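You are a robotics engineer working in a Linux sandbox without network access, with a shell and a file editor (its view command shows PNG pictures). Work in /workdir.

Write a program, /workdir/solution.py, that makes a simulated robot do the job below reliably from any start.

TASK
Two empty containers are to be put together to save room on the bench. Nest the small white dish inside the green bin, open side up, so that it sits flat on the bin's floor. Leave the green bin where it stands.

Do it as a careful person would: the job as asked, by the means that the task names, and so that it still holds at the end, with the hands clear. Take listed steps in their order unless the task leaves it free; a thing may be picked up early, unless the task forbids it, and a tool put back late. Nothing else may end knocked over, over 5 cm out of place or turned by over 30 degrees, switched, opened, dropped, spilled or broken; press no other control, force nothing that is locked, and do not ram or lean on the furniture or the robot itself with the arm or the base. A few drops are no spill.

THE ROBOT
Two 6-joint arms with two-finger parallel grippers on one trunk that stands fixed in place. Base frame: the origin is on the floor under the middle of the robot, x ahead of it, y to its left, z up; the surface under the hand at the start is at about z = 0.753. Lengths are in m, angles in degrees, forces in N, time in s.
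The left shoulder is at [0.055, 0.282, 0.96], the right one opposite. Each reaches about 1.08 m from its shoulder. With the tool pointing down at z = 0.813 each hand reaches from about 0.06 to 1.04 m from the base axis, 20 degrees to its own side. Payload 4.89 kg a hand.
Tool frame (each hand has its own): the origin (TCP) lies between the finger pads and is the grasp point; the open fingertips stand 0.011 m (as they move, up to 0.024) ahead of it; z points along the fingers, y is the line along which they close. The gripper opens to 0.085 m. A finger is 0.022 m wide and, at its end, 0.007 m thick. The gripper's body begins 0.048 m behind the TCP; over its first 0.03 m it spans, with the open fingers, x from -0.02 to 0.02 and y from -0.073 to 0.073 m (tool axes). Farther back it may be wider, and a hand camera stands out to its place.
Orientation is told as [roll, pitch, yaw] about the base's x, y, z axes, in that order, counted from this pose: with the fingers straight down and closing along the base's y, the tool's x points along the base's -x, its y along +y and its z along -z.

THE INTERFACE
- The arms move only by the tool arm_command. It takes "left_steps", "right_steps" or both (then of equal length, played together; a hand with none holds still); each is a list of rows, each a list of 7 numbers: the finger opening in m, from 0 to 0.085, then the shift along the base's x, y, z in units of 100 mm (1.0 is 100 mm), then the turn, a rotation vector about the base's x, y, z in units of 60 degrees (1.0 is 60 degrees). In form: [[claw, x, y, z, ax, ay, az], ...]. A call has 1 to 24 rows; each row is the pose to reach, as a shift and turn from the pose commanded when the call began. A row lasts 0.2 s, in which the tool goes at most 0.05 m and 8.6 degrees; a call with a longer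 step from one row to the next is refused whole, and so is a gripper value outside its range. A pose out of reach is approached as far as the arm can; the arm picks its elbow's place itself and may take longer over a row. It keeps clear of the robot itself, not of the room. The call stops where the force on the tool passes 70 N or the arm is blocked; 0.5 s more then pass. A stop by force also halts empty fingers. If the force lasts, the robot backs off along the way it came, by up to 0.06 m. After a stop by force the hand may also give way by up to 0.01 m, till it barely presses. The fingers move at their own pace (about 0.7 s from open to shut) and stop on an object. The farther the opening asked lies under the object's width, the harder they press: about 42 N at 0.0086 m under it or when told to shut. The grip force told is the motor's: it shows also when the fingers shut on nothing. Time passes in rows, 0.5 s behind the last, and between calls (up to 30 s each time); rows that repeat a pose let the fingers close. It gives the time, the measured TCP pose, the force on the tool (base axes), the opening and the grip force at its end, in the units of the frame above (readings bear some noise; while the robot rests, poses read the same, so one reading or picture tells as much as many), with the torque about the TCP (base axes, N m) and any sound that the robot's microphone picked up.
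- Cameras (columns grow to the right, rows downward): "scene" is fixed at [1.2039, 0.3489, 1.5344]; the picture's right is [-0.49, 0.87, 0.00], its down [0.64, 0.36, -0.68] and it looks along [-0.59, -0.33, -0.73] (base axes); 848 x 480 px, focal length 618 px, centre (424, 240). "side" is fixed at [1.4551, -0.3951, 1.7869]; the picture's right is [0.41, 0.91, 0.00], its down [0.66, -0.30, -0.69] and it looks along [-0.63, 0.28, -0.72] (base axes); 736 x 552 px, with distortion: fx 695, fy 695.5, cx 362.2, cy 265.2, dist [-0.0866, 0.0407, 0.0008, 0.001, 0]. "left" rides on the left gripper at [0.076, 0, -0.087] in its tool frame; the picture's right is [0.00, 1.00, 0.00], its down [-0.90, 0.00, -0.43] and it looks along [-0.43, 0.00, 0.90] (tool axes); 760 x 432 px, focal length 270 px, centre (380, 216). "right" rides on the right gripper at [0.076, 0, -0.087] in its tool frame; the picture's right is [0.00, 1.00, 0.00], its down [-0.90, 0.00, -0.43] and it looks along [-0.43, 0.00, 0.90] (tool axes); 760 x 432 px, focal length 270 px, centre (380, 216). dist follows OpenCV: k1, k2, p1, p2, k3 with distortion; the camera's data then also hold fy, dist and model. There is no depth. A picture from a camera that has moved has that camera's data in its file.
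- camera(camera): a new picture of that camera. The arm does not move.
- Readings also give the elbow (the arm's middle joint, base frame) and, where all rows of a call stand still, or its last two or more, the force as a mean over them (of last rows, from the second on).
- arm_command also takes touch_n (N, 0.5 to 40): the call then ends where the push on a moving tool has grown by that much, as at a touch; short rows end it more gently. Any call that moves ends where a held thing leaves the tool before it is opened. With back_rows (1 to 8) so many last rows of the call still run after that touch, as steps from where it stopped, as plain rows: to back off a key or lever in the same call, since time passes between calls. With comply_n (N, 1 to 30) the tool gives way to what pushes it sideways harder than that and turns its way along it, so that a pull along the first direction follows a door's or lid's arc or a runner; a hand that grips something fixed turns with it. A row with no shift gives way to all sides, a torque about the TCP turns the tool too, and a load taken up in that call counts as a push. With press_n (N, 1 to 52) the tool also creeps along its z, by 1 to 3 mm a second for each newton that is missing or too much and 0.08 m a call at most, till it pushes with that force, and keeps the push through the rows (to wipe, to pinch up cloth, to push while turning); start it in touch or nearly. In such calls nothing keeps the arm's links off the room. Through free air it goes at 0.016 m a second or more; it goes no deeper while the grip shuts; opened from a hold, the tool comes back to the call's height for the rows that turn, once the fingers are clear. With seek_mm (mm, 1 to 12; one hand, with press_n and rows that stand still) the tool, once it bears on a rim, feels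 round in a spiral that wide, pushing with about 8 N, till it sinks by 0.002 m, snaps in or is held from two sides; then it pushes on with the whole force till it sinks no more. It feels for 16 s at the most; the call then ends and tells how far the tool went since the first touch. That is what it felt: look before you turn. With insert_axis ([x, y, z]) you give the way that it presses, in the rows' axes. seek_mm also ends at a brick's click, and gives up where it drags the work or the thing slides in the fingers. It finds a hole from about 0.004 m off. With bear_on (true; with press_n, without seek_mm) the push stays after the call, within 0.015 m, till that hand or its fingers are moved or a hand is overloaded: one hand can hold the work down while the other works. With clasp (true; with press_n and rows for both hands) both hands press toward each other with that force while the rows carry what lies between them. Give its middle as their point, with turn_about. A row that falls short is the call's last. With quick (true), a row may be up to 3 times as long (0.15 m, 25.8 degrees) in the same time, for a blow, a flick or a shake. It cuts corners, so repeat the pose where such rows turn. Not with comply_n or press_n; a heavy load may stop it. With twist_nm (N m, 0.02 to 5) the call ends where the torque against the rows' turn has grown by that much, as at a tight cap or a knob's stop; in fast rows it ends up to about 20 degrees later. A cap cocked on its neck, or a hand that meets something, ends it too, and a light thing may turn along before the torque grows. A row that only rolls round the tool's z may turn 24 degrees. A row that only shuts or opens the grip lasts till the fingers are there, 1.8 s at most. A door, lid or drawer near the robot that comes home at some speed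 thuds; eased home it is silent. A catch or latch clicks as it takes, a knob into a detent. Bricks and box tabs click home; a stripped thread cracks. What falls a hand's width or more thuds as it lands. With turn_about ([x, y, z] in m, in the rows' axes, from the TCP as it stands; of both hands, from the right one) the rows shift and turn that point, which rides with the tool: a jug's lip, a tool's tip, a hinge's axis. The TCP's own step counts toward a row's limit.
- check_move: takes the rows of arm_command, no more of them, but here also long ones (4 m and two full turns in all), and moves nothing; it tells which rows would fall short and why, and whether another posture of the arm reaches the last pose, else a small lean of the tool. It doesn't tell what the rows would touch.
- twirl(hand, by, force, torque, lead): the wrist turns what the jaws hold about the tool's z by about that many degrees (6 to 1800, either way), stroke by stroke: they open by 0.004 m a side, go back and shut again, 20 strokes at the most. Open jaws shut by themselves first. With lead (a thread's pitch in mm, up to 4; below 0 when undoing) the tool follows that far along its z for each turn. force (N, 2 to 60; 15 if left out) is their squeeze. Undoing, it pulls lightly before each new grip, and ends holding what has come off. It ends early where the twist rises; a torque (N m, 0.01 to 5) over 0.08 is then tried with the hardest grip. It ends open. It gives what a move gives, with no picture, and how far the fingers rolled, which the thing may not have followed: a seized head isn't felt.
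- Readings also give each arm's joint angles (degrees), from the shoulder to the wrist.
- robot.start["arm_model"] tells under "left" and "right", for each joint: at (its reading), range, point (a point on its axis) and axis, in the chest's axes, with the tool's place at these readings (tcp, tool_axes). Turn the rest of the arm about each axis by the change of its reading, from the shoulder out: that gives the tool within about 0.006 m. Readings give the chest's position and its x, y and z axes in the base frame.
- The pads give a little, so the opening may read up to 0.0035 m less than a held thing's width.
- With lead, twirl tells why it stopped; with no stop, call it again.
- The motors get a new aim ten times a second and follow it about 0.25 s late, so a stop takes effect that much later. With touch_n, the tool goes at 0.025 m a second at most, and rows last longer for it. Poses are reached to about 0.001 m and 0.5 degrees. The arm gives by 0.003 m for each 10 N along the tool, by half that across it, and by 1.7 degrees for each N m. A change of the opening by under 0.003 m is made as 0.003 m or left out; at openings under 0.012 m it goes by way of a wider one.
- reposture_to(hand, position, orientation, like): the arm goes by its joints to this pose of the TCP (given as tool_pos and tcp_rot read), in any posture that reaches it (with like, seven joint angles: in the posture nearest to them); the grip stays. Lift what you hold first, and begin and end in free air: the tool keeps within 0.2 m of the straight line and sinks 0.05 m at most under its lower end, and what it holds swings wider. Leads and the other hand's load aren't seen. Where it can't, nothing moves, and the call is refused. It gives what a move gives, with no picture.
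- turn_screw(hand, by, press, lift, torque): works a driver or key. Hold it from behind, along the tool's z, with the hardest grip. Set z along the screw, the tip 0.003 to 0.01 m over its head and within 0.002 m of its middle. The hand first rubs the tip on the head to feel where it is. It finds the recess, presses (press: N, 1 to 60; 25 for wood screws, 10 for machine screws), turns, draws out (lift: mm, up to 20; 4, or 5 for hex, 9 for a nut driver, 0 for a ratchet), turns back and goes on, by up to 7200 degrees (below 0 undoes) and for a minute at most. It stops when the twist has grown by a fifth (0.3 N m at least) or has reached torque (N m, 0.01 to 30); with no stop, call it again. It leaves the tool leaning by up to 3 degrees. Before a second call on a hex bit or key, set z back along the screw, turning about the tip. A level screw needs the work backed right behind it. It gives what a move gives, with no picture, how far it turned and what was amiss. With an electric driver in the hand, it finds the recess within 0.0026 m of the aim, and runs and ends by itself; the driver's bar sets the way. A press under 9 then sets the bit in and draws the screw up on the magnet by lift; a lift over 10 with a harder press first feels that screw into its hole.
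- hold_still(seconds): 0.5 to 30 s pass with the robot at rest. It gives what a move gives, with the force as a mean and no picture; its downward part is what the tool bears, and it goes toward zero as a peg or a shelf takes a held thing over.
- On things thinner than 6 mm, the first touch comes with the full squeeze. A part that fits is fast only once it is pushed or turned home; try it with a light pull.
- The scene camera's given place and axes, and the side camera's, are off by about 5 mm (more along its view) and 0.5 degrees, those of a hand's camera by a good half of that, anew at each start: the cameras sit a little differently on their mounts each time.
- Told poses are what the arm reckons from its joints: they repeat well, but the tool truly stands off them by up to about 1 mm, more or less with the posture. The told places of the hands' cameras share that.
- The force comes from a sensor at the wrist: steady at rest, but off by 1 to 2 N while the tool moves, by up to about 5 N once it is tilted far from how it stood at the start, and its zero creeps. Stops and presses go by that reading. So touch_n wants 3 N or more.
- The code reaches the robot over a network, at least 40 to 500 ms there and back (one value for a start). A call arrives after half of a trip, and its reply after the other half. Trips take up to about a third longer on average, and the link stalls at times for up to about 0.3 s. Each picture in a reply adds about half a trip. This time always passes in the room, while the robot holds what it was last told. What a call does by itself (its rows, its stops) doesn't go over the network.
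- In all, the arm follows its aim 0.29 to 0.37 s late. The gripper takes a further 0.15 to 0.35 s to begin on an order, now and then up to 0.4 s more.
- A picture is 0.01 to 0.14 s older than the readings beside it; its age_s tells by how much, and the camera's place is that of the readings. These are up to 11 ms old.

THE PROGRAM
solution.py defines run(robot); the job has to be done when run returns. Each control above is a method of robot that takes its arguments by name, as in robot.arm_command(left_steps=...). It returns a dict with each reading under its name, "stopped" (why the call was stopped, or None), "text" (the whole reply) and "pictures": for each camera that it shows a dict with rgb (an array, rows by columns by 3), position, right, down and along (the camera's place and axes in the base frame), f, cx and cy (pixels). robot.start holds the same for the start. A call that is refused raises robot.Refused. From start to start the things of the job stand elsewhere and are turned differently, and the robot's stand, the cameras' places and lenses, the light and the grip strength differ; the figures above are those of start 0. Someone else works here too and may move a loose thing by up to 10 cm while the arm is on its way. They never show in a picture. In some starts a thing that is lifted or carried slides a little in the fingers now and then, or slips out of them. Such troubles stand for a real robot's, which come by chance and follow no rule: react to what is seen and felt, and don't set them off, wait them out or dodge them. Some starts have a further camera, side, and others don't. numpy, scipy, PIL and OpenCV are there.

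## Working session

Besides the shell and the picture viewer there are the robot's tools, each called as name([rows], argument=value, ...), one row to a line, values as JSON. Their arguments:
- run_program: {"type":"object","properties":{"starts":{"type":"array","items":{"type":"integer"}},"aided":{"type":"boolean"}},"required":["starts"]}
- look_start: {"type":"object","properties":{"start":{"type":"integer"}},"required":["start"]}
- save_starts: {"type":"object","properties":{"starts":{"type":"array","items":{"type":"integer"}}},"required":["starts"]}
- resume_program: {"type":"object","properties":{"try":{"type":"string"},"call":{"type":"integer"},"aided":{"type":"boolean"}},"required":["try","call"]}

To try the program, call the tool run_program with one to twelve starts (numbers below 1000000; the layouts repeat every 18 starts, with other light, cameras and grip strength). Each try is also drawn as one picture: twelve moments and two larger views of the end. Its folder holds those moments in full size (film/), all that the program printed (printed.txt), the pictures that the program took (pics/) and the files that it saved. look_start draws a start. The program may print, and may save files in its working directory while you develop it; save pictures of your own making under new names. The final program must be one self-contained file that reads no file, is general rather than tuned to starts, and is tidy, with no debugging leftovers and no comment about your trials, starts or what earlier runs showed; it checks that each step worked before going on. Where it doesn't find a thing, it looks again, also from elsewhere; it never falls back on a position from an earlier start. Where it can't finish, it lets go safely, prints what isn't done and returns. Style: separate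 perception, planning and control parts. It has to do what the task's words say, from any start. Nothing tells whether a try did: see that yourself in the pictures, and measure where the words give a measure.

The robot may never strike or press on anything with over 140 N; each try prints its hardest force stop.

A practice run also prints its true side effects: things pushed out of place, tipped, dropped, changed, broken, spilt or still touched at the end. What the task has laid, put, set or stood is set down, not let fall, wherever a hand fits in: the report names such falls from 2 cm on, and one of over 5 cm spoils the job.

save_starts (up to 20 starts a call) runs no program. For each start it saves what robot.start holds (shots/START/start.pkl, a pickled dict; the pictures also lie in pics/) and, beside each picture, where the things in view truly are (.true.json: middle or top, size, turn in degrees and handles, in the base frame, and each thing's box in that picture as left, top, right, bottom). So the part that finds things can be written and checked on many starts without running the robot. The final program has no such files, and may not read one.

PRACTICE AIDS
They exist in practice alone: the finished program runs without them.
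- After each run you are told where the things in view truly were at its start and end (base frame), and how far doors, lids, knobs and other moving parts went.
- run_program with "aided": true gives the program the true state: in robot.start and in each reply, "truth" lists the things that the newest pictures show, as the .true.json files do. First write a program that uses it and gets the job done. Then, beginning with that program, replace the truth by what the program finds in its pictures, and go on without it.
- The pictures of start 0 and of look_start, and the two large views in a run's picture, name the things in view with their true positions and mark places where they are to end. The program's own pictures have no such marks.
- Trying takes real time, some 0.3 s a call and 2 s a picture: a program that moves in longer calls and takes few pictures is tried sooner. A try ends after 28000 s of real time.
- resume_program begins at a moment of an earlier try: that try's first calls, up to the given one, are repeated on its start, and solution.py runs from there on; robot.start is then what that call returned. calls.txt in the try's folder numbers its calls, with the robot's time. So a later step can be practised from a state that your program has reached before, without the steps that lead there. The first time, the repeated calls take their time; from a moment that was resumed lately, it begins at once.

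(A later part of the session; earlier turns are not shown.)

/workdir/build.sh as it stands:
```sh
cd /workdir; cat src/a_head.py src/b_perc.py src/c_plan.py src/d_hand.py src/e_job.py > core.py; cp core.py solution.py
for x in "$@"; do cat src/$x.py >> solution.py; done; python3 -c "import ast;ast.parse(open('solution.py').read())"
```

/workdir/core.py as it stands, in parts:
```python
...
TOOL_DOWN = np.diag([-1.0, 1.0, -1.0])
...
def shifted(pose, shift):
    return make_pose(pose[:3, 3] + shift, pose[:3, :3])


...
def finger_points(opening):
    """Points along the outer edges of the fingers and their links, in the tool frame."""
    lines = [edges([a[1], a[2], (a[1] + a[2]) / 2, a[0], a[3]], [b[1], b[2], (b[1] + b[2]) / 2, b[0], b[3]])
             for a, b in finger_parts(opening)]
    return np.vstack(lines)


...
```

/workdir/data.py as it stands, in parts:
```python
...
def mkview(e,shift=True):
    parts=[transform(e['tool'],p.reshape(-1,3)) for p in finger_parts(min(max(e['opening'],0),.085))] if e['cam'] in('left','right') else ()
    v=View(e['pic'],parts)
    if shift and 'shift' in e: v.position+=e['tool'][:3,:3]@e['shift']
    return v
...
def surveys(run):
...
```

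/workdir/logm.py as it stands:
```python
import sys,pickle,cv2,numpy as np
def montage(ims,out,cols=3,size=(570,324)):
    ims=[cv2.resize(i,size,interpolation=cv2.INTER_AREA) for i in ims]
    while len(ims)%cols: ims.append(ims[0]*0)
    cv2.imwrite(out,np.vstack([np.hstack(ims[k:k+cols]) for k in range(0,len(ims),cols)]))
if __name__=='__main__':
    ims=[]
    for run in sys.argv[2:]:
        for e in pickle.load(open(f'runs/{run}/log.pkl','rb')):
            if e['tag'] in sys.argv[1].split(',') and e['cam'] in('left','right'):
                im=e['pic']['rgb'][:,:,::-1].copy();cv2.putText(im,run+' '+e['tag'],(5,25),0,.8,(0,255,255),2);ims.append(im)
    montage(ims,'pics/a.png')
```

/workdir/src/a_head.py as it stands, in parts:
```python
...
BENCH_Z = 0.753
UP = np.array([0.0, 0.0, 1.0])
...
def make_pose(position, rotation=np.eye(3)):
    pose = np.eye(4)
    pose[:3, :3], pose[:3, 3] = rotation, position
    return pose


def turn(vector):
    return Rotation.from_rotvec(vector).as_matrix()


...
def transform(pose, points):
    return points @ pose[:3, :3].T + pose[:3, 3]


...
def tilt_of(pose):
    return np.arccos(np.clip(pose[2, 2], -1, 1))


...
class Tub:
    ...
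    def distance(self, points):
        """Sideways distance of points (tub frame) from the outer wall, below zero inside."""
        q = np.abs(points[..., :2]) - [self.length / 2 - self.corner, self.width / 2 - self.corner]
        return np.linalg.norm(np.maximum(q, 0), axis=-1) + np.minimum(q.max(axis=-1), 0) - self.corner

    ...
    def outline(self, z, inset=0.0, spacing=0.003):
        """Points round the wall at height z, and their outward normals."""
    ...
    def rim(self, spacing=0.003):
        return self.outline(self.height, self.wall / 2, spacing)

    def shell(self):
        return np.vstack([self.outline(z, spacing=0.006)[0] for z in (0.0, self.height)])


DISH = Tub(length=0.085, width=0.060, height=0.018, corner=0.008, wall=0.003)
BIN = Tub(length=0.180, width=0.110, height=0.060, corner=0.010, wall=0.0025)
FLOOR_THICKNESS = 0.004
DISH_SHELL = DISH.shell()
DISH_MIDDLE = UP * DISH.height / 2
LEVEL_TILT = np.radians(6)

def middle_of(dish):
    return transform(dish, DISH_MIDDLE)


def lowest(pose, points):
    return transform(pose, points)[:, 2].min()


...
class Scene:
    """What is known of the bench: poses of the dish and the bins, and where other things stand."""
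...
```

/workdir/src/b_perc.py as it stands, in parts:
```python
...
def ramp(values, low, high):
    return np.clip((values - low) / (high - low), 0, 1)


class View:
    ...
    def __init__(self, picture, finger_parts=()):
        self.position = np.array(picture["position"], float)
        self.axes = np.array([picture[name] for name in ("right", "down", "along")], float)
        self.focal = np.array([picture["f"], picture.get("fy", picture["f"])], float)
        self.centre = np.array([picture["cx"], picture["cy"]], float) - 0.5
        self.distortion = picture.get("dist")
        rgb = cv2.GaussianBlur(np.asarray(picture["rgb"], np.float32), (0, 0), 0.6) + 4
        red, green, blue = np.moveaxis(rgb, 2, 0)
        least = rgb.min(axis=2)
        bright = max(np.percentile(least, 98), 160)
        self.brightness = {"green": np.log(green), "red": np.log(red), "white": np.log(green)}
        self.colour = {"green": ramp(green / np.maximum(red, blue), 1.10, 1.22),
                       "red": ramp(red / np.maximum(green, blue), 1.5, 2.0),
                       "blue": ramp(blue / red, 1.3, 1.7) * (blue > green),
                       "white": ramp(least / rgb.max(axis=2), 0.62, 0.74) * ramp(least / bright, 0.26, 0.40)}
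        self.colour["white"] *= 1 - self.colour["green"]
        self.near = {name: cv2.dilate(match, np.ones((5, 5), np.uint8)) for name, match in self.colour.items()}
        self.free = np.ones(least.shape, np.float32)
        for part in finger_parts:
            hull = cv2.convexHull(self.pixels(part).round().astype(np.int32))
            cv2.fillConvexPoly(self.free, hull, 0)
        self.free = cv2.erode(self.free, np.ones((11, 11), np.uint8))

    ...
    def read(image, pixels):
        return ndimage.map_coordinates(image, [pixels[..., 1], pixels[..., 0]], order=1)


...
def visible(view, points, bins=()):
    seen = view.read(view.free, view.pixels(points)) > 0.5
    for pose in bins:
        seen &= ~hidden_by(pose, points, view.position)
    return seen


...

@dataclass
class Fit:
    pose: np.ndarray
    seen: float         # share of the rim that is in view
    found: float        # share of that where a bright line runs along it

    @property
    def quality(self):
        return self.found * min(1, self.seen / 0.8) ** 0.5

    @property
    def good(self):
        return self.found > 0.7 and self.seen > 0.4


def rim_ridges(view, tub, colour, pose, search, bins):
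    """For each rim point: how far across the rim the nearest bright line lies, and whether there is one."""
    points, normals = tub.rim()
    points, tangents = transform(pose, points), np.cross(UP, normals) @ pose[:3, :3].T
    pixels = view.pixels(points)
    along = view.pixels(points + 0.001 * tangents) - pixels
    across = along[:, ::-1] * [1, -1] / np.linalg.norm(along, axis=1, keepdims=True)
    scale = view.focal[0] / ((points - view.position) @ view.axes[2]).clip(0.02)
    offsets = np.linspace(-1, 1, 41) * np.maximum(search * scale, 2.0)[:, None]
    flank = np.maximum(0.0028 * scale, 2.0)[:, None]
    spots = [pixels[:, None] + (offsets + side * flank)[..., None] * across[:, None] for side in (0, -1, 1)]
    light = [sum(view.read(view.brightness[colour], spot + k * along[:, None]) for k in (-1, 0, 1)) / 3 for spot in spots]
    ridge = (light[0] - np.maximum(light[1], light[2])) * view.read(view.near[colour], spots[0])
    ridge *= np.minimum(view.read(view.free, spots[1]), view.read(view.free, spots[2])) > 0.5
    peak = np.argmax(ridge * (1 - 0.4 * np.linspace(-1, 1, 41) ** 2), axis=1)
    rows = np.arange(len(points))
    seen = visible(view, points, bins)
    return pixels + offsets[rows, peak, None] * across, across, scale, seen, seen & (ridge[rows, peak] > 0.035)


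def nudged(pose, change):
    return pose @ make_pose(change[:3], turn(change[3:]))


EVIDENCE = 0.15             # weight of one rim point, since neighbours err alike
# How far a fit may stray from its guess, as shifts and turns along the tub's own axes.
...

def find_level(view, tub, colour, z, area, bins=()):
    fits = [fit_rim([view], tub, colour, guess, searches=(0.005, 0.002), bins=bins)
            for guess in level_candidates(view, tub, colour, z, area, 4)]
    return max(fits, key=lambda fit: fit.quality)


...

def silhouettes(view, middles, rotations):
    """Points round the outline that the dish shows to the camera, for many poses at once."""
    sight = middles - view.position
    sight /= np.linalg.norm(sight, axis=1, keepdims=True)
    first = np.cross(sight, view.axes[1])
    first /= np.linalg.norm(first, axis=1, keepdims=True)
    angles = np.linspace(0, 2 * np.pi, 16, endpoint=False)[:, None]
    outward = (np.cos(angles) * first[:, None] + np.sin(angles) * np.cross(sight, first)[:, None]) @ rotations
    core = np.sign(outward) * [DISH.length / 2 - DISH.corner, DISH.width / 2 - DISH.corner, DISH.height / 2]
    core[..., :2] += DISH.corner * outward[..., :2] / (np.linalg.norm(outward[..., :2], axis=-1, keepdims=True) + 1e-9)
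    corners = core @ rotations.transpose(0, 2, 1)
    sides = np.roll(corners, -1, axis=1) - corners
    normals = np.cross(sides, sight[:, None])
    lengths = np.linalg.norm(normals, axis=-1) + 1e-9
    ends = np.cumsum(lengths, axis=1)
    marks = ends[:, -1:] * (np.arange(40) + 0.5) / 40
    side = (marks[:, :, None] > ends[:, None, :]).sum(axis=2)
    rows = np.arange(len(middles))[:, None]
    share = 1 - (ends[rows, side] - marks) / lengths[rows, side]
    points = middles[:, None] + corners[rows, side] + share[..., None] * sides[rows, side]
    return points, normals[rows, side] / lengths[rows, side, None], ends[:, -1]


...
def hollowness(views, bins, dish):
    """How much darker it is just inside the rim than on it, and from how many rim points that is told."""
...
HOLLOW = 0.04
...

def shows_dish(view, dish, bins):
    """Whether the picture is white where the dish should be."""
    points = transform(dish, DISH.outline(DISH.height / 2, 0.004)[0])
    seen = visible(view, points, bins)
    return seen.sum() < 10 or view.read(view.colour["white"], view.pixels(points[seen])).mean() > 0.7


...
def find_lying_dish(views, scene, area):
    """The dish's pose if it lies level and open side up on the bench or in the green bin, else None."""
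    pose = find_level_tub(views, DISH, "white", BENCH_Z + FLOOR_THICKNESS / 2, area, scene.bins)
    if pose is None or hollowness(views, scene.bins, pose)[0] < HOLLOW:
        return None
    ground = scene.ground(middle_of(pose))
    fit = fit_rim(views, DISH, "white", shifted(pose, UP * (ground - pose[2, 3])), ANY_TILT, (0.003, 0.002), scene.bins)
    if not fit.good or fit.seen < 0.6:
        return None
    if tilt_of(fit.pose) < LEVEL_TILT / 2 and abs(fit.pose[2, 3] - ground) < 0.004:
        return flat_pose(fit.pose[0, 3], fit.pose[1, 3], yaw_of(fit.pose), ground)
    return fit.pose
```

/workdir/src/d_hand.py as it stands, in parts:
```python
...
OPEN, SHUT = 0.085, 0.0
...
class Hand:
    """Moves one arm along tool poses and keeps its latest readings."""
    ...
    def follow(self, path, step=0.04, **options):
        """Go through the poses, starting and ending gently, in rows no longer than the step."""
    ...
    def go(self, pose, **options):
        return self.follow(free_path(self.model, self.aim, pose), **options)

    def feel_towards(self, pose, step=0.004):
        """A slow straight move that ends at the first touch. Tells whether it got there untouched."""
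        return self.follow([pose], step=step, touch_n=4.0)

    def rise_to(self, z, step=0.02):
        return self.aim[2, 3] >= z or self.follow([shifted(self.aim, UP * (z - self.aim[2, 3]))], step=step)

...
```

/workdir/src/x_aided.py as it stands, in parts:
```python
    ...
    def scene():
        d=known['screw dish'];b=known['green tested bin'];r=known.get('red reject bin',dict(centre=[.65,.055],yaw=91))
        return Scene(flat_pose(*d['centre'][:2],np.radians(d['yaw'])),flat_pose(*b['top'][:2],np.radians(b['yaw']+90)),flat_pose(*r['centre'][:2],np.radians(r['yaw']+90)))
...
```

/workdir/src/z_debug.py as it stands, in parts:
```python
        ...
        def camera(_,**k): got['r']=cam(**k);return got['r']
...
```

View /workdir/pics/a.png

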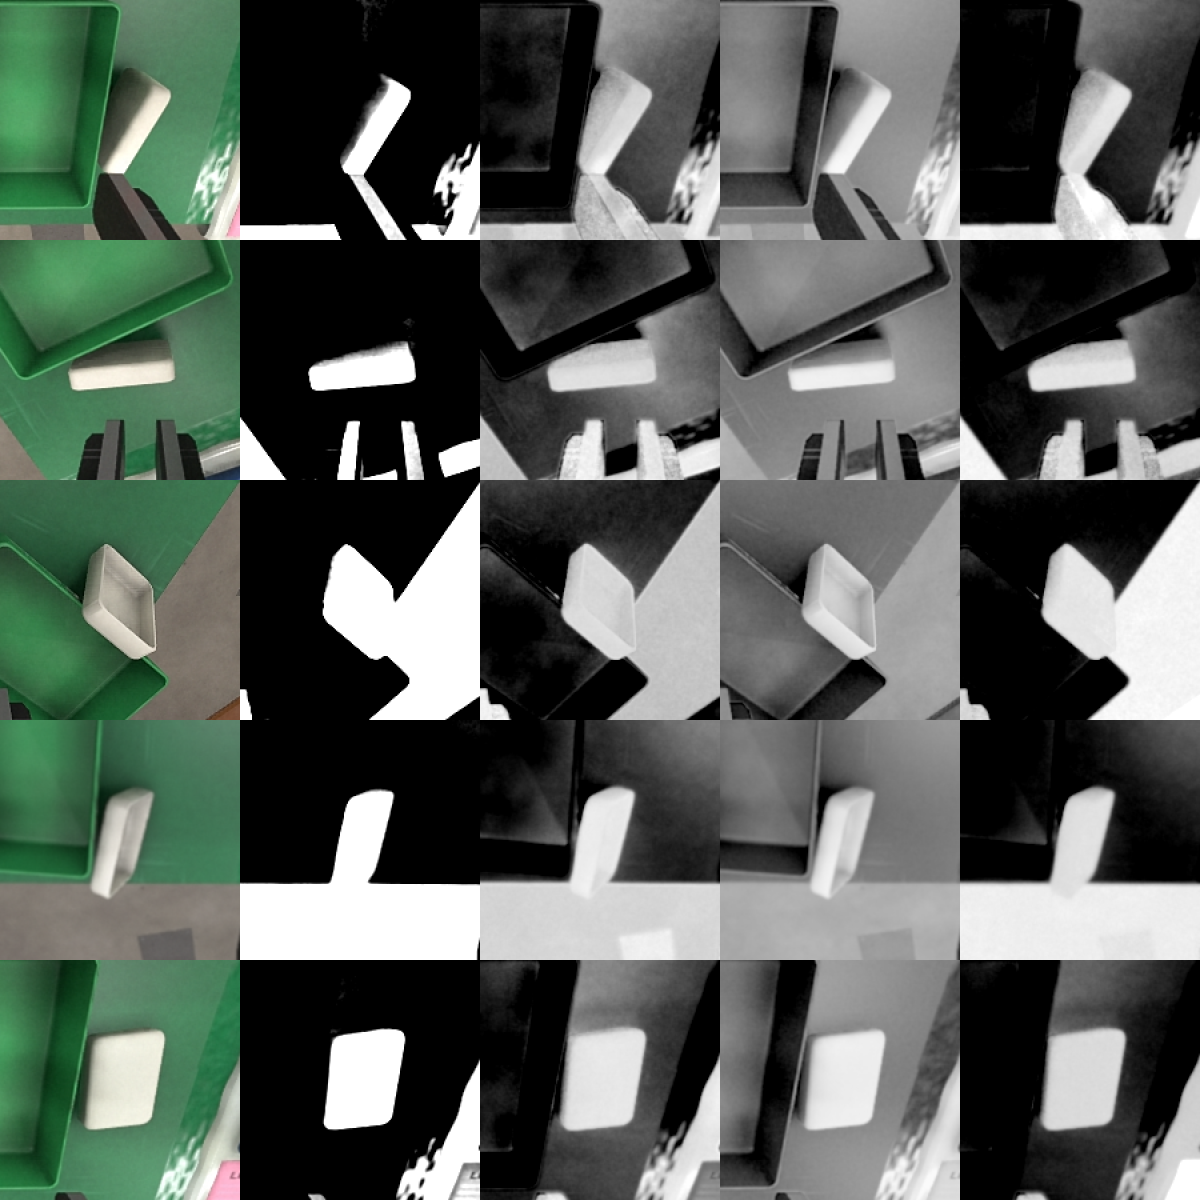

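```bash
cd /workdir; cp -r src src_v1; python3 - <<'E'
s=open('src/b_perc.py').read()
s=s.replace('''        self.near = {name''','''        saturation = np.log(rgb.max(axis=2) / least)
        self.pale = ramp(-saturation, -0.50, -0.28) * (1 - ramp(green / np.maximum(red, blue), 1.16, 1.30))
        self.pallor = 0.5 * np.log(least) - np.minimum(saturation, 0.7)
        self.near = {name''')
a=s.index('def rim_ridges');b=s.index('def find_level(')
s=s[:a]+'''@dataclass
class Marks:
    """Where a picture shows points of a tub's edge."""
    view: View
    points: np.ndarray      # in the tub's frame
    spots: np.ndarray       # pixels
    across: np.ndarray      # the direction in the picture along which a spot tells the place
    scale: np.ndarray       # pixels a metre
    seen: np.ndarray
    strength: np.ndarray
    hit: np.ndarray

    def misses(self, pose):
        """How far the points at this pose lie off their spots, in units of the expected error."""
        offsets = ((self.view.pixels(transform(pose, self.points)) - self.spots) * self.across).sum(axis=1)
        return (offsets / np.maximum(0.0008 * self.scale, 0.8))[self.hit]


def edge_marks(view, pose, points, tangents, search, bins, response, least):
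    """Search across an edge for the nearest place where the response is strong."""
    placed = transform(pose, points)
    pixels = view.pixels(placed)
    along = view.pixels(transform(pose, points + 0.001 * tangents)) - pixels
    across = along[:, ::-1] * [1, -1] / np.maximum(np.linalg.norm(along, axis=1, keepdims=True), 1e-9)
    scale = view.focal[0] / ((placed - view.position) @ view.axes[2]).clip(0.02)
    shares = np.linspace(-1, 1, 41)
    spots = pixels[:, None] + (shares * np.maximum(search * scale, 2.0)[:, None])[..., None] * across[:, None]
    flank = (np.maximum(0.0028 * scale, 2.0)[:, None] * across)[:, None]
    strength = response(lambda image, side=0: sum(view.read(image, spots + side * flank + k * along[:, None]) for k in (-1, 0, 1)) / 3)
    strength *= np.minimum(view.read(view.free, spots - flank), view.read(view.free, spots + flank)) > 0.5
    peak = np.arange(len(points)), np.argmax(strength * (1 - 0.4 * shares ** 2), axis=1)
    seen = visible(view, placed, bins)
    return Marks(view, points, spots[peak], across, scale, seen, strength[peak], seen & (strength[peak] > least))


def rim_marks(view, tub, colour, pose, search, bins):
    """A rim shows as a line that is brighter than both of its sides."""
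    def ridge(read):
        light = view.brightness[colour]
        return (read(light) - np.maximum(read(light, -1), read(light, 1))) * read(view.near[colour])

    points, normals = tub.rim()
    return edge_marks(view, pose, points, np.cross(UP, normals), search, bins, ridge, 0.035)


def nudged(pose, change):
    return pose @ make_pose(change[:3], turn(change[3:]))


EVIDENCE = 0.15             # weight of one edge point, since neighbours err alike
# How far a fit may stray from its guess, as shifts and turns along the tub's own axes.
LEVEL = np.array([0.05, 0.05, 0.002, 0.003, 0.003, 0.5])
ANY_HEIGHT = np.array([0.05, 0.05, 0.05, 0.003, 0.003, 0.5])
ANY_TILT = np.array([0.01, 0.01, 0.01, 0.2, 0.2, 0.2])


def fit_edges(find_marks, guess, play, searches):
    """Move the guess till its edges lie on the marks that find_marks(pose, search) gives."""
    change = np.zeros(6)

    def misses(change):
        pose = nudged(guess, change)
        return np.concatenate([mark.misses(pose) for mark in marks])

    for search in searches:
        marks = find_marks(nudged(guess, change), search)
        if sum(mark.hit.sum() for mark in marks) < 12:
            return Fit(guess, 0.0, 0.0)
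        for _ in range(5):
            miss = misses(change)
            slope = np.column_stack([(misses(change + step) - miss) / 1e-5 for step in np.eye(6) * 1e-5])
            weighted = slope.T * EVIDENCE / (1 + (miss * 0.002 / search) ** 2)
            change = change - np.linalg.solve(weighted @ slope + np.diag(play ** -2.0), weighted @ miss + change / play ** 2)
    on_edge = (np.abs(misses(change)) < 1.5).sum()
    return Fit(nudged(guess, change), max(mark.seen.mean() for mark in marks), on_edge / sum(mark.seen.sum() for mark in marks))


def fit_rim(views, tub, colour, guess, play=LEVEL, searches=(0.008, 0.004, 0.002), bins=()):
    return fit_edges(lambda pose, search: [rim_marks(view, tub, colour, pose, search, bins) for view in views],
                     guess, play, searches)


'''+s[b:]
a=s.index('def silhouettes');b=s.index('def shows_dish')
s=s[:a]+'''def silhouettes(view, middles, rotations, count):
    """Points round the outline that the dish shows to the camera and their normals, for many poses at once."""
    sight = middles - view.position
    sight /= np.linalg.norm(sight, axis=1, keepdims=True)
    first = np.cross(sight, view.axes[1])
    first /= np.linalg.norm(first, axis=1, keepdims=True)
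    angles = np.linspace(0, 2 * np.pi, count // 2, endpoint=False)[:, None]
    outward = (np.cos(angles) * first[:, None] + np.sin(angles) * np.cross(sight, first)[:, None]) @ rotations
    core = np.sign(outward) * [DISH.length / 2 - DISH.corner, DISH.width / 2 - DISH.corner, DISH.height / 2]
    core[..., :2] += DISH.corner * outward[..., :2] / (np.linalg.norm(outward[..., :2], axis=-1, keepdims=True) + 1e-9)
    corners = core @ rotations.transpose(0, 2, 1)
    sides = np.roll(corners, -1, axis=1) - corners
    normals = np.cross(sides, sight[:, None])
    lengths = np.linalg.norm(normals, axis=-1) + 1e-9
    ends = np.cumsum(lengths, axis=1)
    marks = ends[:, -1:] * (np.arange(count) + 0.5) / count
    side = (marks[:, :, None] > ends[:, None, :]).sum(axis=2)
    rows = np.arange(len(middles))[:, None]
    share = 1 - (ends[rows, side] - marks) / lengths[rows, side]
    points = middles[:, None] + corners[rows, side] + share[..., None] * sides[rows, side]
    return points, normals[rows, side] / lengths[rows, side, None]


def outline_marks(view, dish, search, bins):
    """The dish's outline shows as a step from pale to coloured or dark."""
    def step(read):
        return (read(view.pallor, -0.4) - read(view.pallor, 0.4)) * read(view.pale, -0.7)

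    points = DISH_SHELL_FINE[cv2.convexHull(view.pixels(transform(dish, DISH_SHELL_FINE)).astype(np.float32), returnPoints=False)[:, 0]]
    sides = np.roll(points, -1, axis=0) - points
    ends = np.cumsum(np.linalg.norm(sides, axis=1))
    marks = np.arange(0.0015, ends[-1], 0.003)
    side = np.searchsorted(ends, marks)
    tangents = sides[side] / np.linalg.norm(sides[side], axis=1, keepdims=True)
    points = points[side] + sides[side] - (ends[side] - marks)[:, None] * tangents
    return edge_marks(view, dish, points, tangents, search, bins, step, 0.08)


def overlap(solids, bins):
    """How deep sets of points reach into the bench or through the bins' walls."""
    depths = np.maximum(BENCH_Z - 0.002 - solids[..., 2].min(axis=-1), 0)
    for pose in bins:
        local = transform(np.linalg.inv(pose), solids)
        depth, side = np.maximum(BIN.height - local[..., 2], 0), BIN.distance(local) + BIN.wall / 2
        depths += np.minimum(np.minimum(depth, side).max(axis=-1), np.minimum(depth, -side).max(axis=-1)).clip(0)
    return depths


def outline_scores(views, bins, middles, rotations, blur):
    """How much of the dish's outline is pale inside and less so outside, for many poses at once."""
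    total = np.zeros(len(middles))
    for view in views:
        points, normals = silhouettes(view, middles, rotations, 32)
        inner, outer = points - blur * normals, points + blur * normals
        within = view.pixels(inner)
        pale = view.read(view.pale, within)
        step = np.clip((view.read(view.pallor, within) - view.read(view.pallor, view.pixels(outer))) / 0.3, -0.5, 1)
        total += (visible(view, inner, bins) * (pale * step - 0.7 * (1 - pale))).mean(axis=1)
    solids = middles[:, None] + (DISH_SHELL[::3] - DISH_MIDDLE) @ rotations.transpose(0, 2, 1)
    return total / len(views) - 20 * overlap(solids, bins)


def pale_places(views, bins, area, count):
    """Separate clouds of points over the bench that look pale in all pictures, those most framed by green first."""
    middle, radius = area
    steps = np.arange(-radius, radius, 0.006)
    points = np.stack(np.meshgrid(middle[0] + steps, middle[1] + steps, BENCH_Z + np.arange(0.009, 0.08, 0.009)), axis=-1)
    points = points.reshape(-1, 3)
    votes, against, framed = np.zeros((3, len(points)))
    for view in views:
        pixels, seen = view.pixels(points), visible(view, points, bins)
        reach = int(0.11 * view.focal[0] / (view.position[2] - BENCH_Z))
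        pale = view.read(view.pale, pixels) > 0.5
        votes += seen & pale
        against += seen & ~pale
        framed += (seen & pale) * view.read(cv2.blur(1 - view.pale, (reach, reach)) * view.colour["white"], pixels)
    keep = (votes >= 2) & (against == 0)
    points, weights = points[keep], (framed[keep] / votes[keep]) ** 4
    cells = tuple(((points[:, :2] - middle + radius) / 0.006).round().astype(int).T)
    clouds = []
    for _ in range(count):
        density = np.zeros((len(steps), len(steps)))
        np.add.at(density, cells, weights)
        if density.max() <= 0:
            break
        peak = np.unravel_index(np.argmax(ndimage.gaussian_filter(density, 3)), density.shape)
        distances = np.linalg.norm(points[:, :2] - middle - steps[list(peak)], axis=1)
        clouds += [points[distances < 0.035]] if (distances < 0.035).any() else []
        weights = weights * (distances > 0.06)
    return clouds


def outline_guesses(views, bins, cloud):
    """Poses about a cloud of points that suit the dish's outlines, by a random search that narrows down."""
    random = np.random.default_rng(0)
    middles = cloud[random.choice(len(cloud), 2500)] + random.normal(size=(2500, 3)) * 0.003
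    rotations = Rotation.from_quat(random.normal(size=(len(middles), 4))).as_matrix()
    for blur, keep, spread in ((0.007, 100, 0.005), (0.006, 70, 0.005), (0.005, 50, 0.004), (0.005, 30, 0.003), (0.004, 20, 0.002)):
        best = np.argsort(-outline_scores(views, bins, middles, rotations, blur))[:keep]
        parents = np.resize(best, 700)
        noise = random.normal(size=(len(parents), 6)) * spread * (np.arange(len(parents)) >= keep)[:, None]
        middles, rotations = middles[parents] + noise[:, :3], turn(noise[:, 3:] * 35) @ rotations[parents]
    best = np.argsort(-outline_scores(views, bins, middles, rotations, 0.003))[[0, 10, 30]]
    return [make_pose(middle - rotation @ DISH_MIDDLE, rotation) for middle, rotation in zip(middles[best], rotations[best])]


def facing(views, dish):
    """The views that look into the dish."""
    sights = [view.position - middle_of(dish) for view in views]
    return [view for view, sight in zip(views, sights) if sight @ dish[:3, 2] > 0.25 * np.linalg.norm(sight)]


def openness(views, bins, dish):
    """The evidence that this side of the dish is the open one: above zero if its rim shows, below if it is missing."""
    marks = [rim_marks(view, DISH, "white", dish, 0.002, bins) for view in facing(views, dish)]
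    return sum((np.clip(mark.strength[mark.seen], 0, 0.1) - 0.03).sum() for mark in marks)


TURNED_OVER = make_pose(UP * DISH.height, np.diag([1.0, -1.0, -1.0]))


def fit_dish(views, bins, guess, searches=(0.008, 0.005, 0.003, 0.002)):
    return fit_edges(lambda pose, search: [outline_marks(view, pose, search, bins) for view in views], guess, ANY_TILT, searches)


def find_fallen_dish(views, bins, area):
    """The dish's pose however it lies, or None: first from its outlines, then which of its sides is open."""
    best = Fit(None, 0.0, 0.0)
    for cloud in pale_places(views, bins, area, 4):
        fits = [fit_dish(views, bins, guess) for guess in outline_guesses(views, bins, cloud)]
        best = max([best, *fits], key=lambda fit: fit.quality)
        if best.quality > 0.75:
            break
    if best.quality < 0.55:
        return None
    return max((best.pose, best.pose @ TURNED_OVER), key=lambda pose: openness(views, bins, pose))


'''+s[b:]
s=s.replace("if pose is None or hollowness(views, scene.bins, pose)[0] < HOLLOW:","if pose is None or openness(views, scene.bins, pose) < 0:")
open('src/b_perc.py','w').write(s)
s=open('src/a_head.py').read()
s=s.replace("DISH_SHELL = DISH.shell()\n","DISH_SHELL = DISH.shell()\nDISH_SHELL_FINE = np.vstack([DISH.outline(z, spacing=0.002)[0] for z in (0.0, DISH.height)])\n")
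open('src/a_head.py','w').write(s)
E
sh build.sh z_debug; cat > t8.py <<'E'
from data import *
import sys,os,core
from multiprocessing import Pool
def one(run):
    out=[]
    for k,(es,sc) in enumerate(surveys(run)):
        t=sc['truth']['screw dish']
        if len(es)<5 or sc['scene'][1] is None: continue
        S=Scene(*sc['scene']);vs=[mkview(e) for e in es];t0=time.process_time()
        area=((S.bin[:2,3]+t['centre'][:2])/2,.36)
        ly=find_lying_dish(vs[:3],S,area) if 'L' in os.environ else None
        D=find_fallen_dish(vs,S.bins,area)
        if D is None: out.append(f'{run}:{k} NONE t{t["tilt"]}');continue
        f=fit_dish(vs,S.bins,D,(.002,))
        out.append(f"{run}:{k} t{t['tilt']} est {np.degrees(tilt_of(D)):.0f} err {np.round((middle_of(D)-t['centre'])*1000,1)} low {(lowest(D,DISH_SHELL)-BENCH_Z)*1000:.1f} found {f.found:.2f} seen {f.seen:.2f} open {openness(vs,S.bins,D):.1f} {openness(vs,S.bins,D@TURNED_OVER):.1f} {time.process_time()-t0:.1f}s {'LYING' if ly is not None else ''}")
    return out
runs=[os.path.basename(d) for d in sorted(sum([glob.glob(f'runs/{p}_*') for p in sys.argv[1:]],[]))]
with Pool(os.cpu_count()) as p:
    for o in p.map(one,runs):
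        for l in o: print(l)
E
nproc; export OMP_NUM_THREADS=1 OPENBLAS_NUM_THREADS=1; time python3 t8.py 008 009
```

```text
2
008_start1:1 t90 est 89 err [0.7 0.6 1.2] low 0.9 found 0.88 seen 1.00 open 0.0 -4.4 2.2s 
008_start5:6 t50 est 51 err [ 0.8  1.7 -0.6] low -1.3 found 0.86 seen 1.00 open 19.4 0.0 1.8s 
008_start6:1 t21 est 22 err [-0.2  0.7  4.4] low 7.4 found 0.98 seen 1.00 open 22.0 0.0 1.8s 
008_start7:7 t0 est 2 err [-0.1  0.9  1.5] low 60.5 found 0.99 seen 1.00 open 29.0 0.0 1.9s 
009_start0:6 t44 est 49 err [ 0.2 -0.9  2.1] low 0.3 found 0.96 seen 1.00 open 20.2 0.0 1.7s 
009_start11:2 t63 est 65 err [ 0.1 -0.   0.7] low 0.7 found 0.98 seen 1.00 open 7.5 0.0 1.7s 
009_start14:4 t90 est 90 err [2.  0.7 0.3] low 0.3 found 0.81 seen 1.00 open 0.0 -4.1 1.9s 
009_start17:1 t58 est 59 err [0.4 2.5 0.3] low -0.7 found 0.97 seen 1.00 open 8.9 0.0 1.9s 
009_start2:10 t58 est 58 err [ 1.3 -0.1  0.2] low -0.1 found 0.98 seen 1.00 open 6.6 0.0 1.9s 
009_start3:2 t180 est 170 err [ 0.6 -1.   2.4] low -5.6 found 0.83 seen 1.00 open 0.0 -12.4 1.6s 
009_start4:4 t59 est 60 err [-0.7  0.8  1.1] low 0.3 found 0.97 seen 1.00 open 9.8 0.0 2.0s 
009_start5:6 t90 est 89 err [0.2 1.4 0.1] low -0.4 found 0.90 seen 1.00 open 0.0 -3.7 1.7s 
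009_start6:1 t65 est 64 err [0.2 0.7 1.3] low 1.3 found 0.94 seen 1.00 open 0.6 0.0 1.6s 
009_start7:2 t90 est 90 err [0.1 0.6 0.1] low -0.3 found 0.88 seen 1.00 open 0.1 -4.6 1.6s 
009_start8:4 t63 est 63 err [ 0.3  0.3 -1.3] low -1.5 found 0.96 seen 1.00 open 4.6 0.0 1.7s 
009_start9:2 t63 est 63 err [ 0.3  0.9 -1.8] low -2.0 found 0.98 seen 1.00 open 6.5 0.0 1.7s 
real	0m19.815s
user	0m33.252s
sys	0m0.894s
```

```bash
cd /workdir; cat > t9.py <<'E'
from data import *
import sys,os,core
for run in [os.path.basename(d) for d in sorted(sum([glob.glob(f'runs/{p}_*') for p in sys.argv[1:]],[]))]:
    for k,(es,sc) in enumerate(surveys(run)):
        t=sc['truth']['screw dish']
        if len(es)<5 or sc['scene'][1] is None: continue
        S=Scene(*sc['scene']);vs=[mkview(e) for e in es]
        D=find_fallen_dish(vs,S.bins,((S.bin[:2,3]+t['centre'][:2])/2,.36));o=f'{run}:{k} t{t["tilt"]:3d}'
        for nm,P in (('TRUE',D),('FALSE',D@TURNED_OVER)):
            o+=' '+nm
            for v in vs:
                s=v.position-middle_of(P);c=s@P[:3,2]/np.linalg.norm(s)
                if c<.2: continue
                m=rim_marks(v,DISH,'white',P,.002,S.bins)
                pts,n=DISH.rim()
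                m2=edge_marks(v,P,pts,np.cross(UP,n),.002,S.bins,lambda r:(r(v.brightness['white'])-r(v.brightness['white'],-1))*r(v.pale)*r(v.pale,-1),.03)
                o+=f' [c{c:.1f} n{m.seen.sum()} {np.clip(m.strength[m.seen],0,.1).mean():.3f} {np.clip(m2.strength[m2.seen],0,.1).mean():.3f}]'
        print(o)
E
python3 t9.py 008 009
```

```text
008_start1:1 t 90 TRUE FALSE [c0.3 n92 0.001 0.000] [c0.4 n63 0.003 0.001]
008_start5:6 t 50 TRUE [c0.4 n92 0.072 0.071] [c0.6 n92 0.071 0.083] [c0.8 n92 0.063 0.067] [c0.3 n92 0.062 0.079] [c0.9 n92 0.092 0.090] FALSE
008_start6:1 t 21 TRUE [c0.9 n92 0.092 0.100] [c0.8 n92 0.085 0.100] [c0.7 n92 0.071 0.095] [c0.9 n92 0.088 0.100] [c0.5 n92 0.054 0.083] FALSE
008_start7:7 t  0 TRUE [c0.9 n86 0.095 0.089] [c0.9 n92 0.100 0.094] [c1.0 n92 0.100 0.098] [c0.9 n82 0.096 0.098] [c0.8 n92 0.085 0.097] FALSE
009_start0:6 t 44 TRUE [c0.5 n92 0.071 0.078] [c0.7 n92 0.069 0.074] [c0.8 n92 0.068 0.085] [c0.4 n92 0.064 0.064] [c0.9 n92 0.098 0.098] FALSE
009_start11:2 t 63 TRUE [c0.6 n92 0.054 0.073] [c0.4 n92 0.051 0.062] [c0.7 n92 0.066 0.073] FALSE
009_start14:4 t 90 TRUE [c0.2 n92 0.024 0.051] FALSE [c0.3 n92 0.002 0.000] [c0.5 n54 0.002 0.000]
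009_start17:1 t 58 TRUE [c0.6 n92 0.064 0.074] [c0.4 n92 0.058 0.063] [c0.6 n92 0.065 0.075] FALSE
009_start2:10 t 58 TRUE [c0.3 n92 0.053 0.076] [c0.6 n92 0.051 0.074] [c0.6 n92 0.058 0.078] FALSE
009_start3:2 t180 TRUE FALSE [c0.8 n58 0.000 0.084] [c0.8 n92 0.001 0.087] [c0.9 n92 0.000 0.098] [c0.7 n92 0.002 0.069] [c0.8 n92 0.001 0.086]
009_start4:4 t 59 TRUE [c0.6 n92 0.061 0.076] [c0.4 n92 0.062 0.070] [c0.7 n92 0.074 0.076] FALSE
009_start5:6 t 90 TRUE [c0.2 n92 0.027 0.045] FALSE [c0.4 n75 0.004 0.002] [c0.5 n59 0.000 0.000]
009_start6:1 t 65 TRUE [c0.3 n92 0.025 0.072] [c0.5 n92 0.035 0.074] [c0.5 n87 0.037 0.076] FALSE
009_start7:2 t 90 TRUE [c0.4 n92 0.032 0.034] FALSE [c0.3 n92 0.001 0.002] [c0.3 n72 0.002 0.001]
009_start8:4 t 63 TRUE [c0.2 n92 0.054 0.071] [c0.5 n92 0.061 0.075] [c0.5 n92 0.049 0.079] FALSE
009_start9:2 t 63 TRUE [c0.4 n92 0.061 0.077] [c0.3 n92 0.069 0.088] FALSE
```

```bash
cd /workdir; sed -i 's/0, 0.1) - 0.03).sum()/0, 0.1) - 0.012).sum()/' src/b_perc.py; cat > src/x_drag.py <<'E'

def run(robot):
    f=open('dbg.txt','w')
    def P(*a): print(*a,file=f,flush=True)
    side=min(('left','right'),key=lambda s:robot.start[s+'_tool_pos'][2])
    h=Hand(robot,side)
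    def tr(tag):
        for c in (side,'scene'):
            d=[t for t in robot.camera(camera=c).get('truth',[]) if 'dish' in t['name']]
            if d: break
        P(tag,h.reading['t'],np.round(h.pose[:3,3],4),h.reading[side+'_force'],(h.reading['stopped'] or '')[:60],d and (d[0]['centre'],d[0]['yaw'],d[0]['tilt']));return d[0] if d else None
    d=tr('start');c=np.array(d['centre'])
    def drag(path,step=.004):
        h.follow(path,step,press_n=5,insert_axis=[0,0,-1]);h.aim=h.pose
    if d['tilt']<120:
        h.opening=SHUT;R=turn([0,-.15,0])@TOOL_DOWN;tip=transform(make_pose([0,0,0],R),finger_points(0.0));low=tip[tip[:,2]<tip[:,2].min()+.001].mean(0)
        T=make_pose(c+UP*.03-low,R);h.go(shifted(T,UP*.03));h.feel_towards(shifted(T,-UP*.005));tr('touch')
        drag([shifted(h.aim,[0,.03,0])]);tr('dragged');h.rise_to(.9);tr('up')
    else:
        h.opening=.05;R=turn([0,-.3,0])@TOOL_DOWN;R=turn(UP*np.radians(-35))@R;tip=transform(make_pose([0,0,0],R),finger_points(.05));low=tip[tip[:,2]<tip[:,2].min()+.001].mean(0)
        T=make_pose(c+UP*.009-low,R);h.go(shifted(T,UP*.07));h.feel_towards(shifted(T,-UP*.005));tr('touch')
        drag([shifted(h.aim,[-.03,.02,0])]);tr('dragged')
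        a=h.aim;m=a[:3,3]+low
        drag([make_pose(m,turn(UP*t))@make_pose(-m)@a for t in np.linspace(0,.7,8)]);tr('twisted');h.rise_to(.9);tr('up')
E
sh build.sh x_drag; tail -1 runs/009_start7/calls.txt runs/009_start3/calls.txt 2>/dev/null || (tail -n1 runs/009_start7/calls.txt; tail -n1 runs/009_start3/calls.txt)
```

```text
35 93.4 s camera
44 108.3 s camera
```

resume_program(try="runs/009_start7", call=35, aided=true)

```text
start 7: the program ran to its end; ended at 107 s after 8 calls; force stops 0; side effects: screw dish tipped; picture: runs/010_start7/film.png
truly, at the start (base frame, m): screw dish middle [0.87, 0.072, 0.762], turned 49.0 degrees; green tested bin top [0.8, -0.05, 0.755], turned 90.0 degrees; tester lid middle [0.539, 0.288, 0.834], turned to -0.0 degrees (shut 0.0, open 100.0); test button middle [0.548, 0.405, 0.807], slid to -0.0 (shut 0.0, open 0.004); supply mains plug middle [0.505, -0.238, 0.819], turned 180.0 degrees; circuit board tester middle [0.538, 0.33, 0.796], turned 90.0 degrees; tester power switch middle [0.549, 0.443, 0.808], turned to -12.0 degrees (shut -12.0, open 12.0); tester mains plug middle [0.605, -0.238, 0.819], turned 180.0 degrees; supply mains cord middle [0.462, 0.291, 0.761]; circuit board middle [0.751, 0.396, 0.771], turned 96.0 degrees; red reject bin middle [0.6, 0.105, 0.783], turned 91.0 degrees; circuit board middle [0.601, 0.105, 0.762], turned -177.0 degrees; silicone key strip middle [0.807, 0.261, 0.768], turned 179.0 degrees; silicone key strip middle [0.813, 0.283, 0.768], turned 178.0 degrees; silicone key strip middle [0.811, 0.239, 0.768], turned 177.0 degrees; silicone key strip middle [0.807, 0.217, 0.768], turned 177.0 degrees
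truly, at the end (base frame, m): screw dish middle [0.795, 0.07, 0.762], turned 6.0 degrees; green tested bin top [0.8, -0.05, 0.755], turned 90.0 degrees; green tested bin middle [0.8, -0.05, 0.783], turned 90.0 degrees; silicone key strip middle [0.807, 0.217, 0.768], turned 177.0 degrees; silicone key strip middle [0.811, 0.239, 0.768], turned 177.0 degrees; key strip tray middle [0.81, 0.25, 0.771], turned 88.0 degrees; silicone key strip middle [0.807, 0.261, 0.768], turned 179.0 degrees; red reject bin middle [0.6, 0.105, 0.783], turned 91.0 degrees; circuit board middle [0.601, 0.105, 0.762], turned -177.0 degrees; silicone key strip middle [0.813, 0.283, 0.768], turned 178.0 degrees; lot card middle [0.934, 0.25, 0.761], turned 90.0 degrees; inspection stamp middle [0.9, -0.185, 0.792], turned -180.0 degrees; supply mains plug middle [0.505, -0.238, 0.819], turned 180.0 degrees; ink pad middle [0.765, -0.192, 0.761], turned 90.0 degrees; tester mains plug middle [0.605, -0.238, 0.819], turned 180.0 degrees; tester mains cord middle [0.525, -0.027, 0.766]
truly, parts that move: tester lid turns from 0 (shut) to 100 (open) degrees: -0 at the start, -0 to -0 on the way, -0 at the end; test button slides from 0 (shut) to 4 (open) mm: -0 at the start, -0 to -0 on the way, -0 at the end; tester power switch turns from -12 (shut) to 12 (open) degrees: -12 at the start, -12 to -12 on the way, -12 at the end
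```

resume_program(try="runs/009_start3", call=44, aided=true)

```text
start 3: the program ran to its end; ended at 131 s after 12 calls; force stops 0; side effects: screw dish tipped; picture: runs/011_start3/film.png
truly, at the start (base frame, m): screw dish middle [0.898, 0.023, 0.762], turned 112.0 degrees; green tested bin top [0.9, -0.1, 0.755], turned 90.0 degrees; tester lid middle [0.639, 0.238, 0.834], turned to -0.0 degrees (shut 0.0, open 100.0); supply mains plug middle [0.605, -0.288, 0.819], turned -180.0 degrees; tester mains plug middle [0.705, -0.288, 0.819], turned -180.0 degrees; supply mains cord middle [0.562, 0.241, 0.761]; circuit board tester middle [0.638, 0.28, 0.796], turned 90.0 degrees; test button middle [0.648, 0.355, 0.807], slid to -0.0 (shut 0.0, open 0.004); red reject bin middle [0.7, 0.055, 0.783], turned 91.0 degrees; circuit board middle [0.701, 0.056, 0.762], turned -177.0 degrees; tester power switch middle [0.648, 0.393, 0.808], turned to -12.0 degrees (shut -12.0, open 12.0); tester mains cord middle [0.625, -0.077, 0.766]; ink pad middle [0.865, -0.242, 0.761], turned 90.0 degrees
truly, at the end (base frame, m): 
truly, parts that move: tester lid turns from 0 (shut) to 100 (open) degrees: -0 at the start, -0 to -0 on the way, -0 at the end; test button slides from 0 (shut) to 4 (open) mm: -0 at the start, -0 to -0 on the way, -0 at the end; tester power switch turns from -12 (shut) to 12 (open) degrees: -12 at the start, -12 to -12 on the way, -12 at the end
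```

```bash
cd /workdir; tail -n 8 runs/01[01]_*/dbg.txt
```

```text
==> runs/010_start7/dbg.txt <==
start 93.4 [0.8351 0.1417 0.9782] [0.5, 0.5, 0.4]  ([0.799, 0.031, 0.783], 6.0, 90)
touch 99.8 [0.8065 0.0307 0.8379] [-0.2, 1.0, 0.5] stopped in row 11 (left hand): the force on the tool changed ([0.799, 0.031, 0.783], 6.0, 90)
dragged 103.6 [0.8061 0.061  0.8363] [-1.3, 0.9, 2.7]  ([0.798, 0.045, 0.784], 6.0, 118)
up 106.4 [0.8061 0.0611 0.8982] [0.1, 0.1, -0.3]  ([0.795, 0.07, 0.762], 6.0, 180)

==> runs/011_start3/dbg.txt <==
start 108.3 [0.7993 0.0422 0.9773] [0.2, 0.5, -0.2]  ([0.912, 0.016, 0.762], -173.0, 180)
touch 119.2 [0.9125 0.0128 0.7939] [0.5, -0.4, 1.3] stopped in row 9 (right hand): the force on the tool changed ([0.912, 0.016, 0.762], -173.0, 180)
dragged 123.2 [0.8831 0.033  0.7925] [1.9, -1.2, 3.0]  ([0.91, 0.016, 0.766], -174.0, 174)
twisted 126.5 [0.8823 0.0366 0.7928] [-3.8, -1.2, 6.2]  ([0.923, 0.018, 0.762], -171.0, 180)
up 129.7 [0.8832 0.036  0.8977] [1.1, -0.1, -0.5]  []
```

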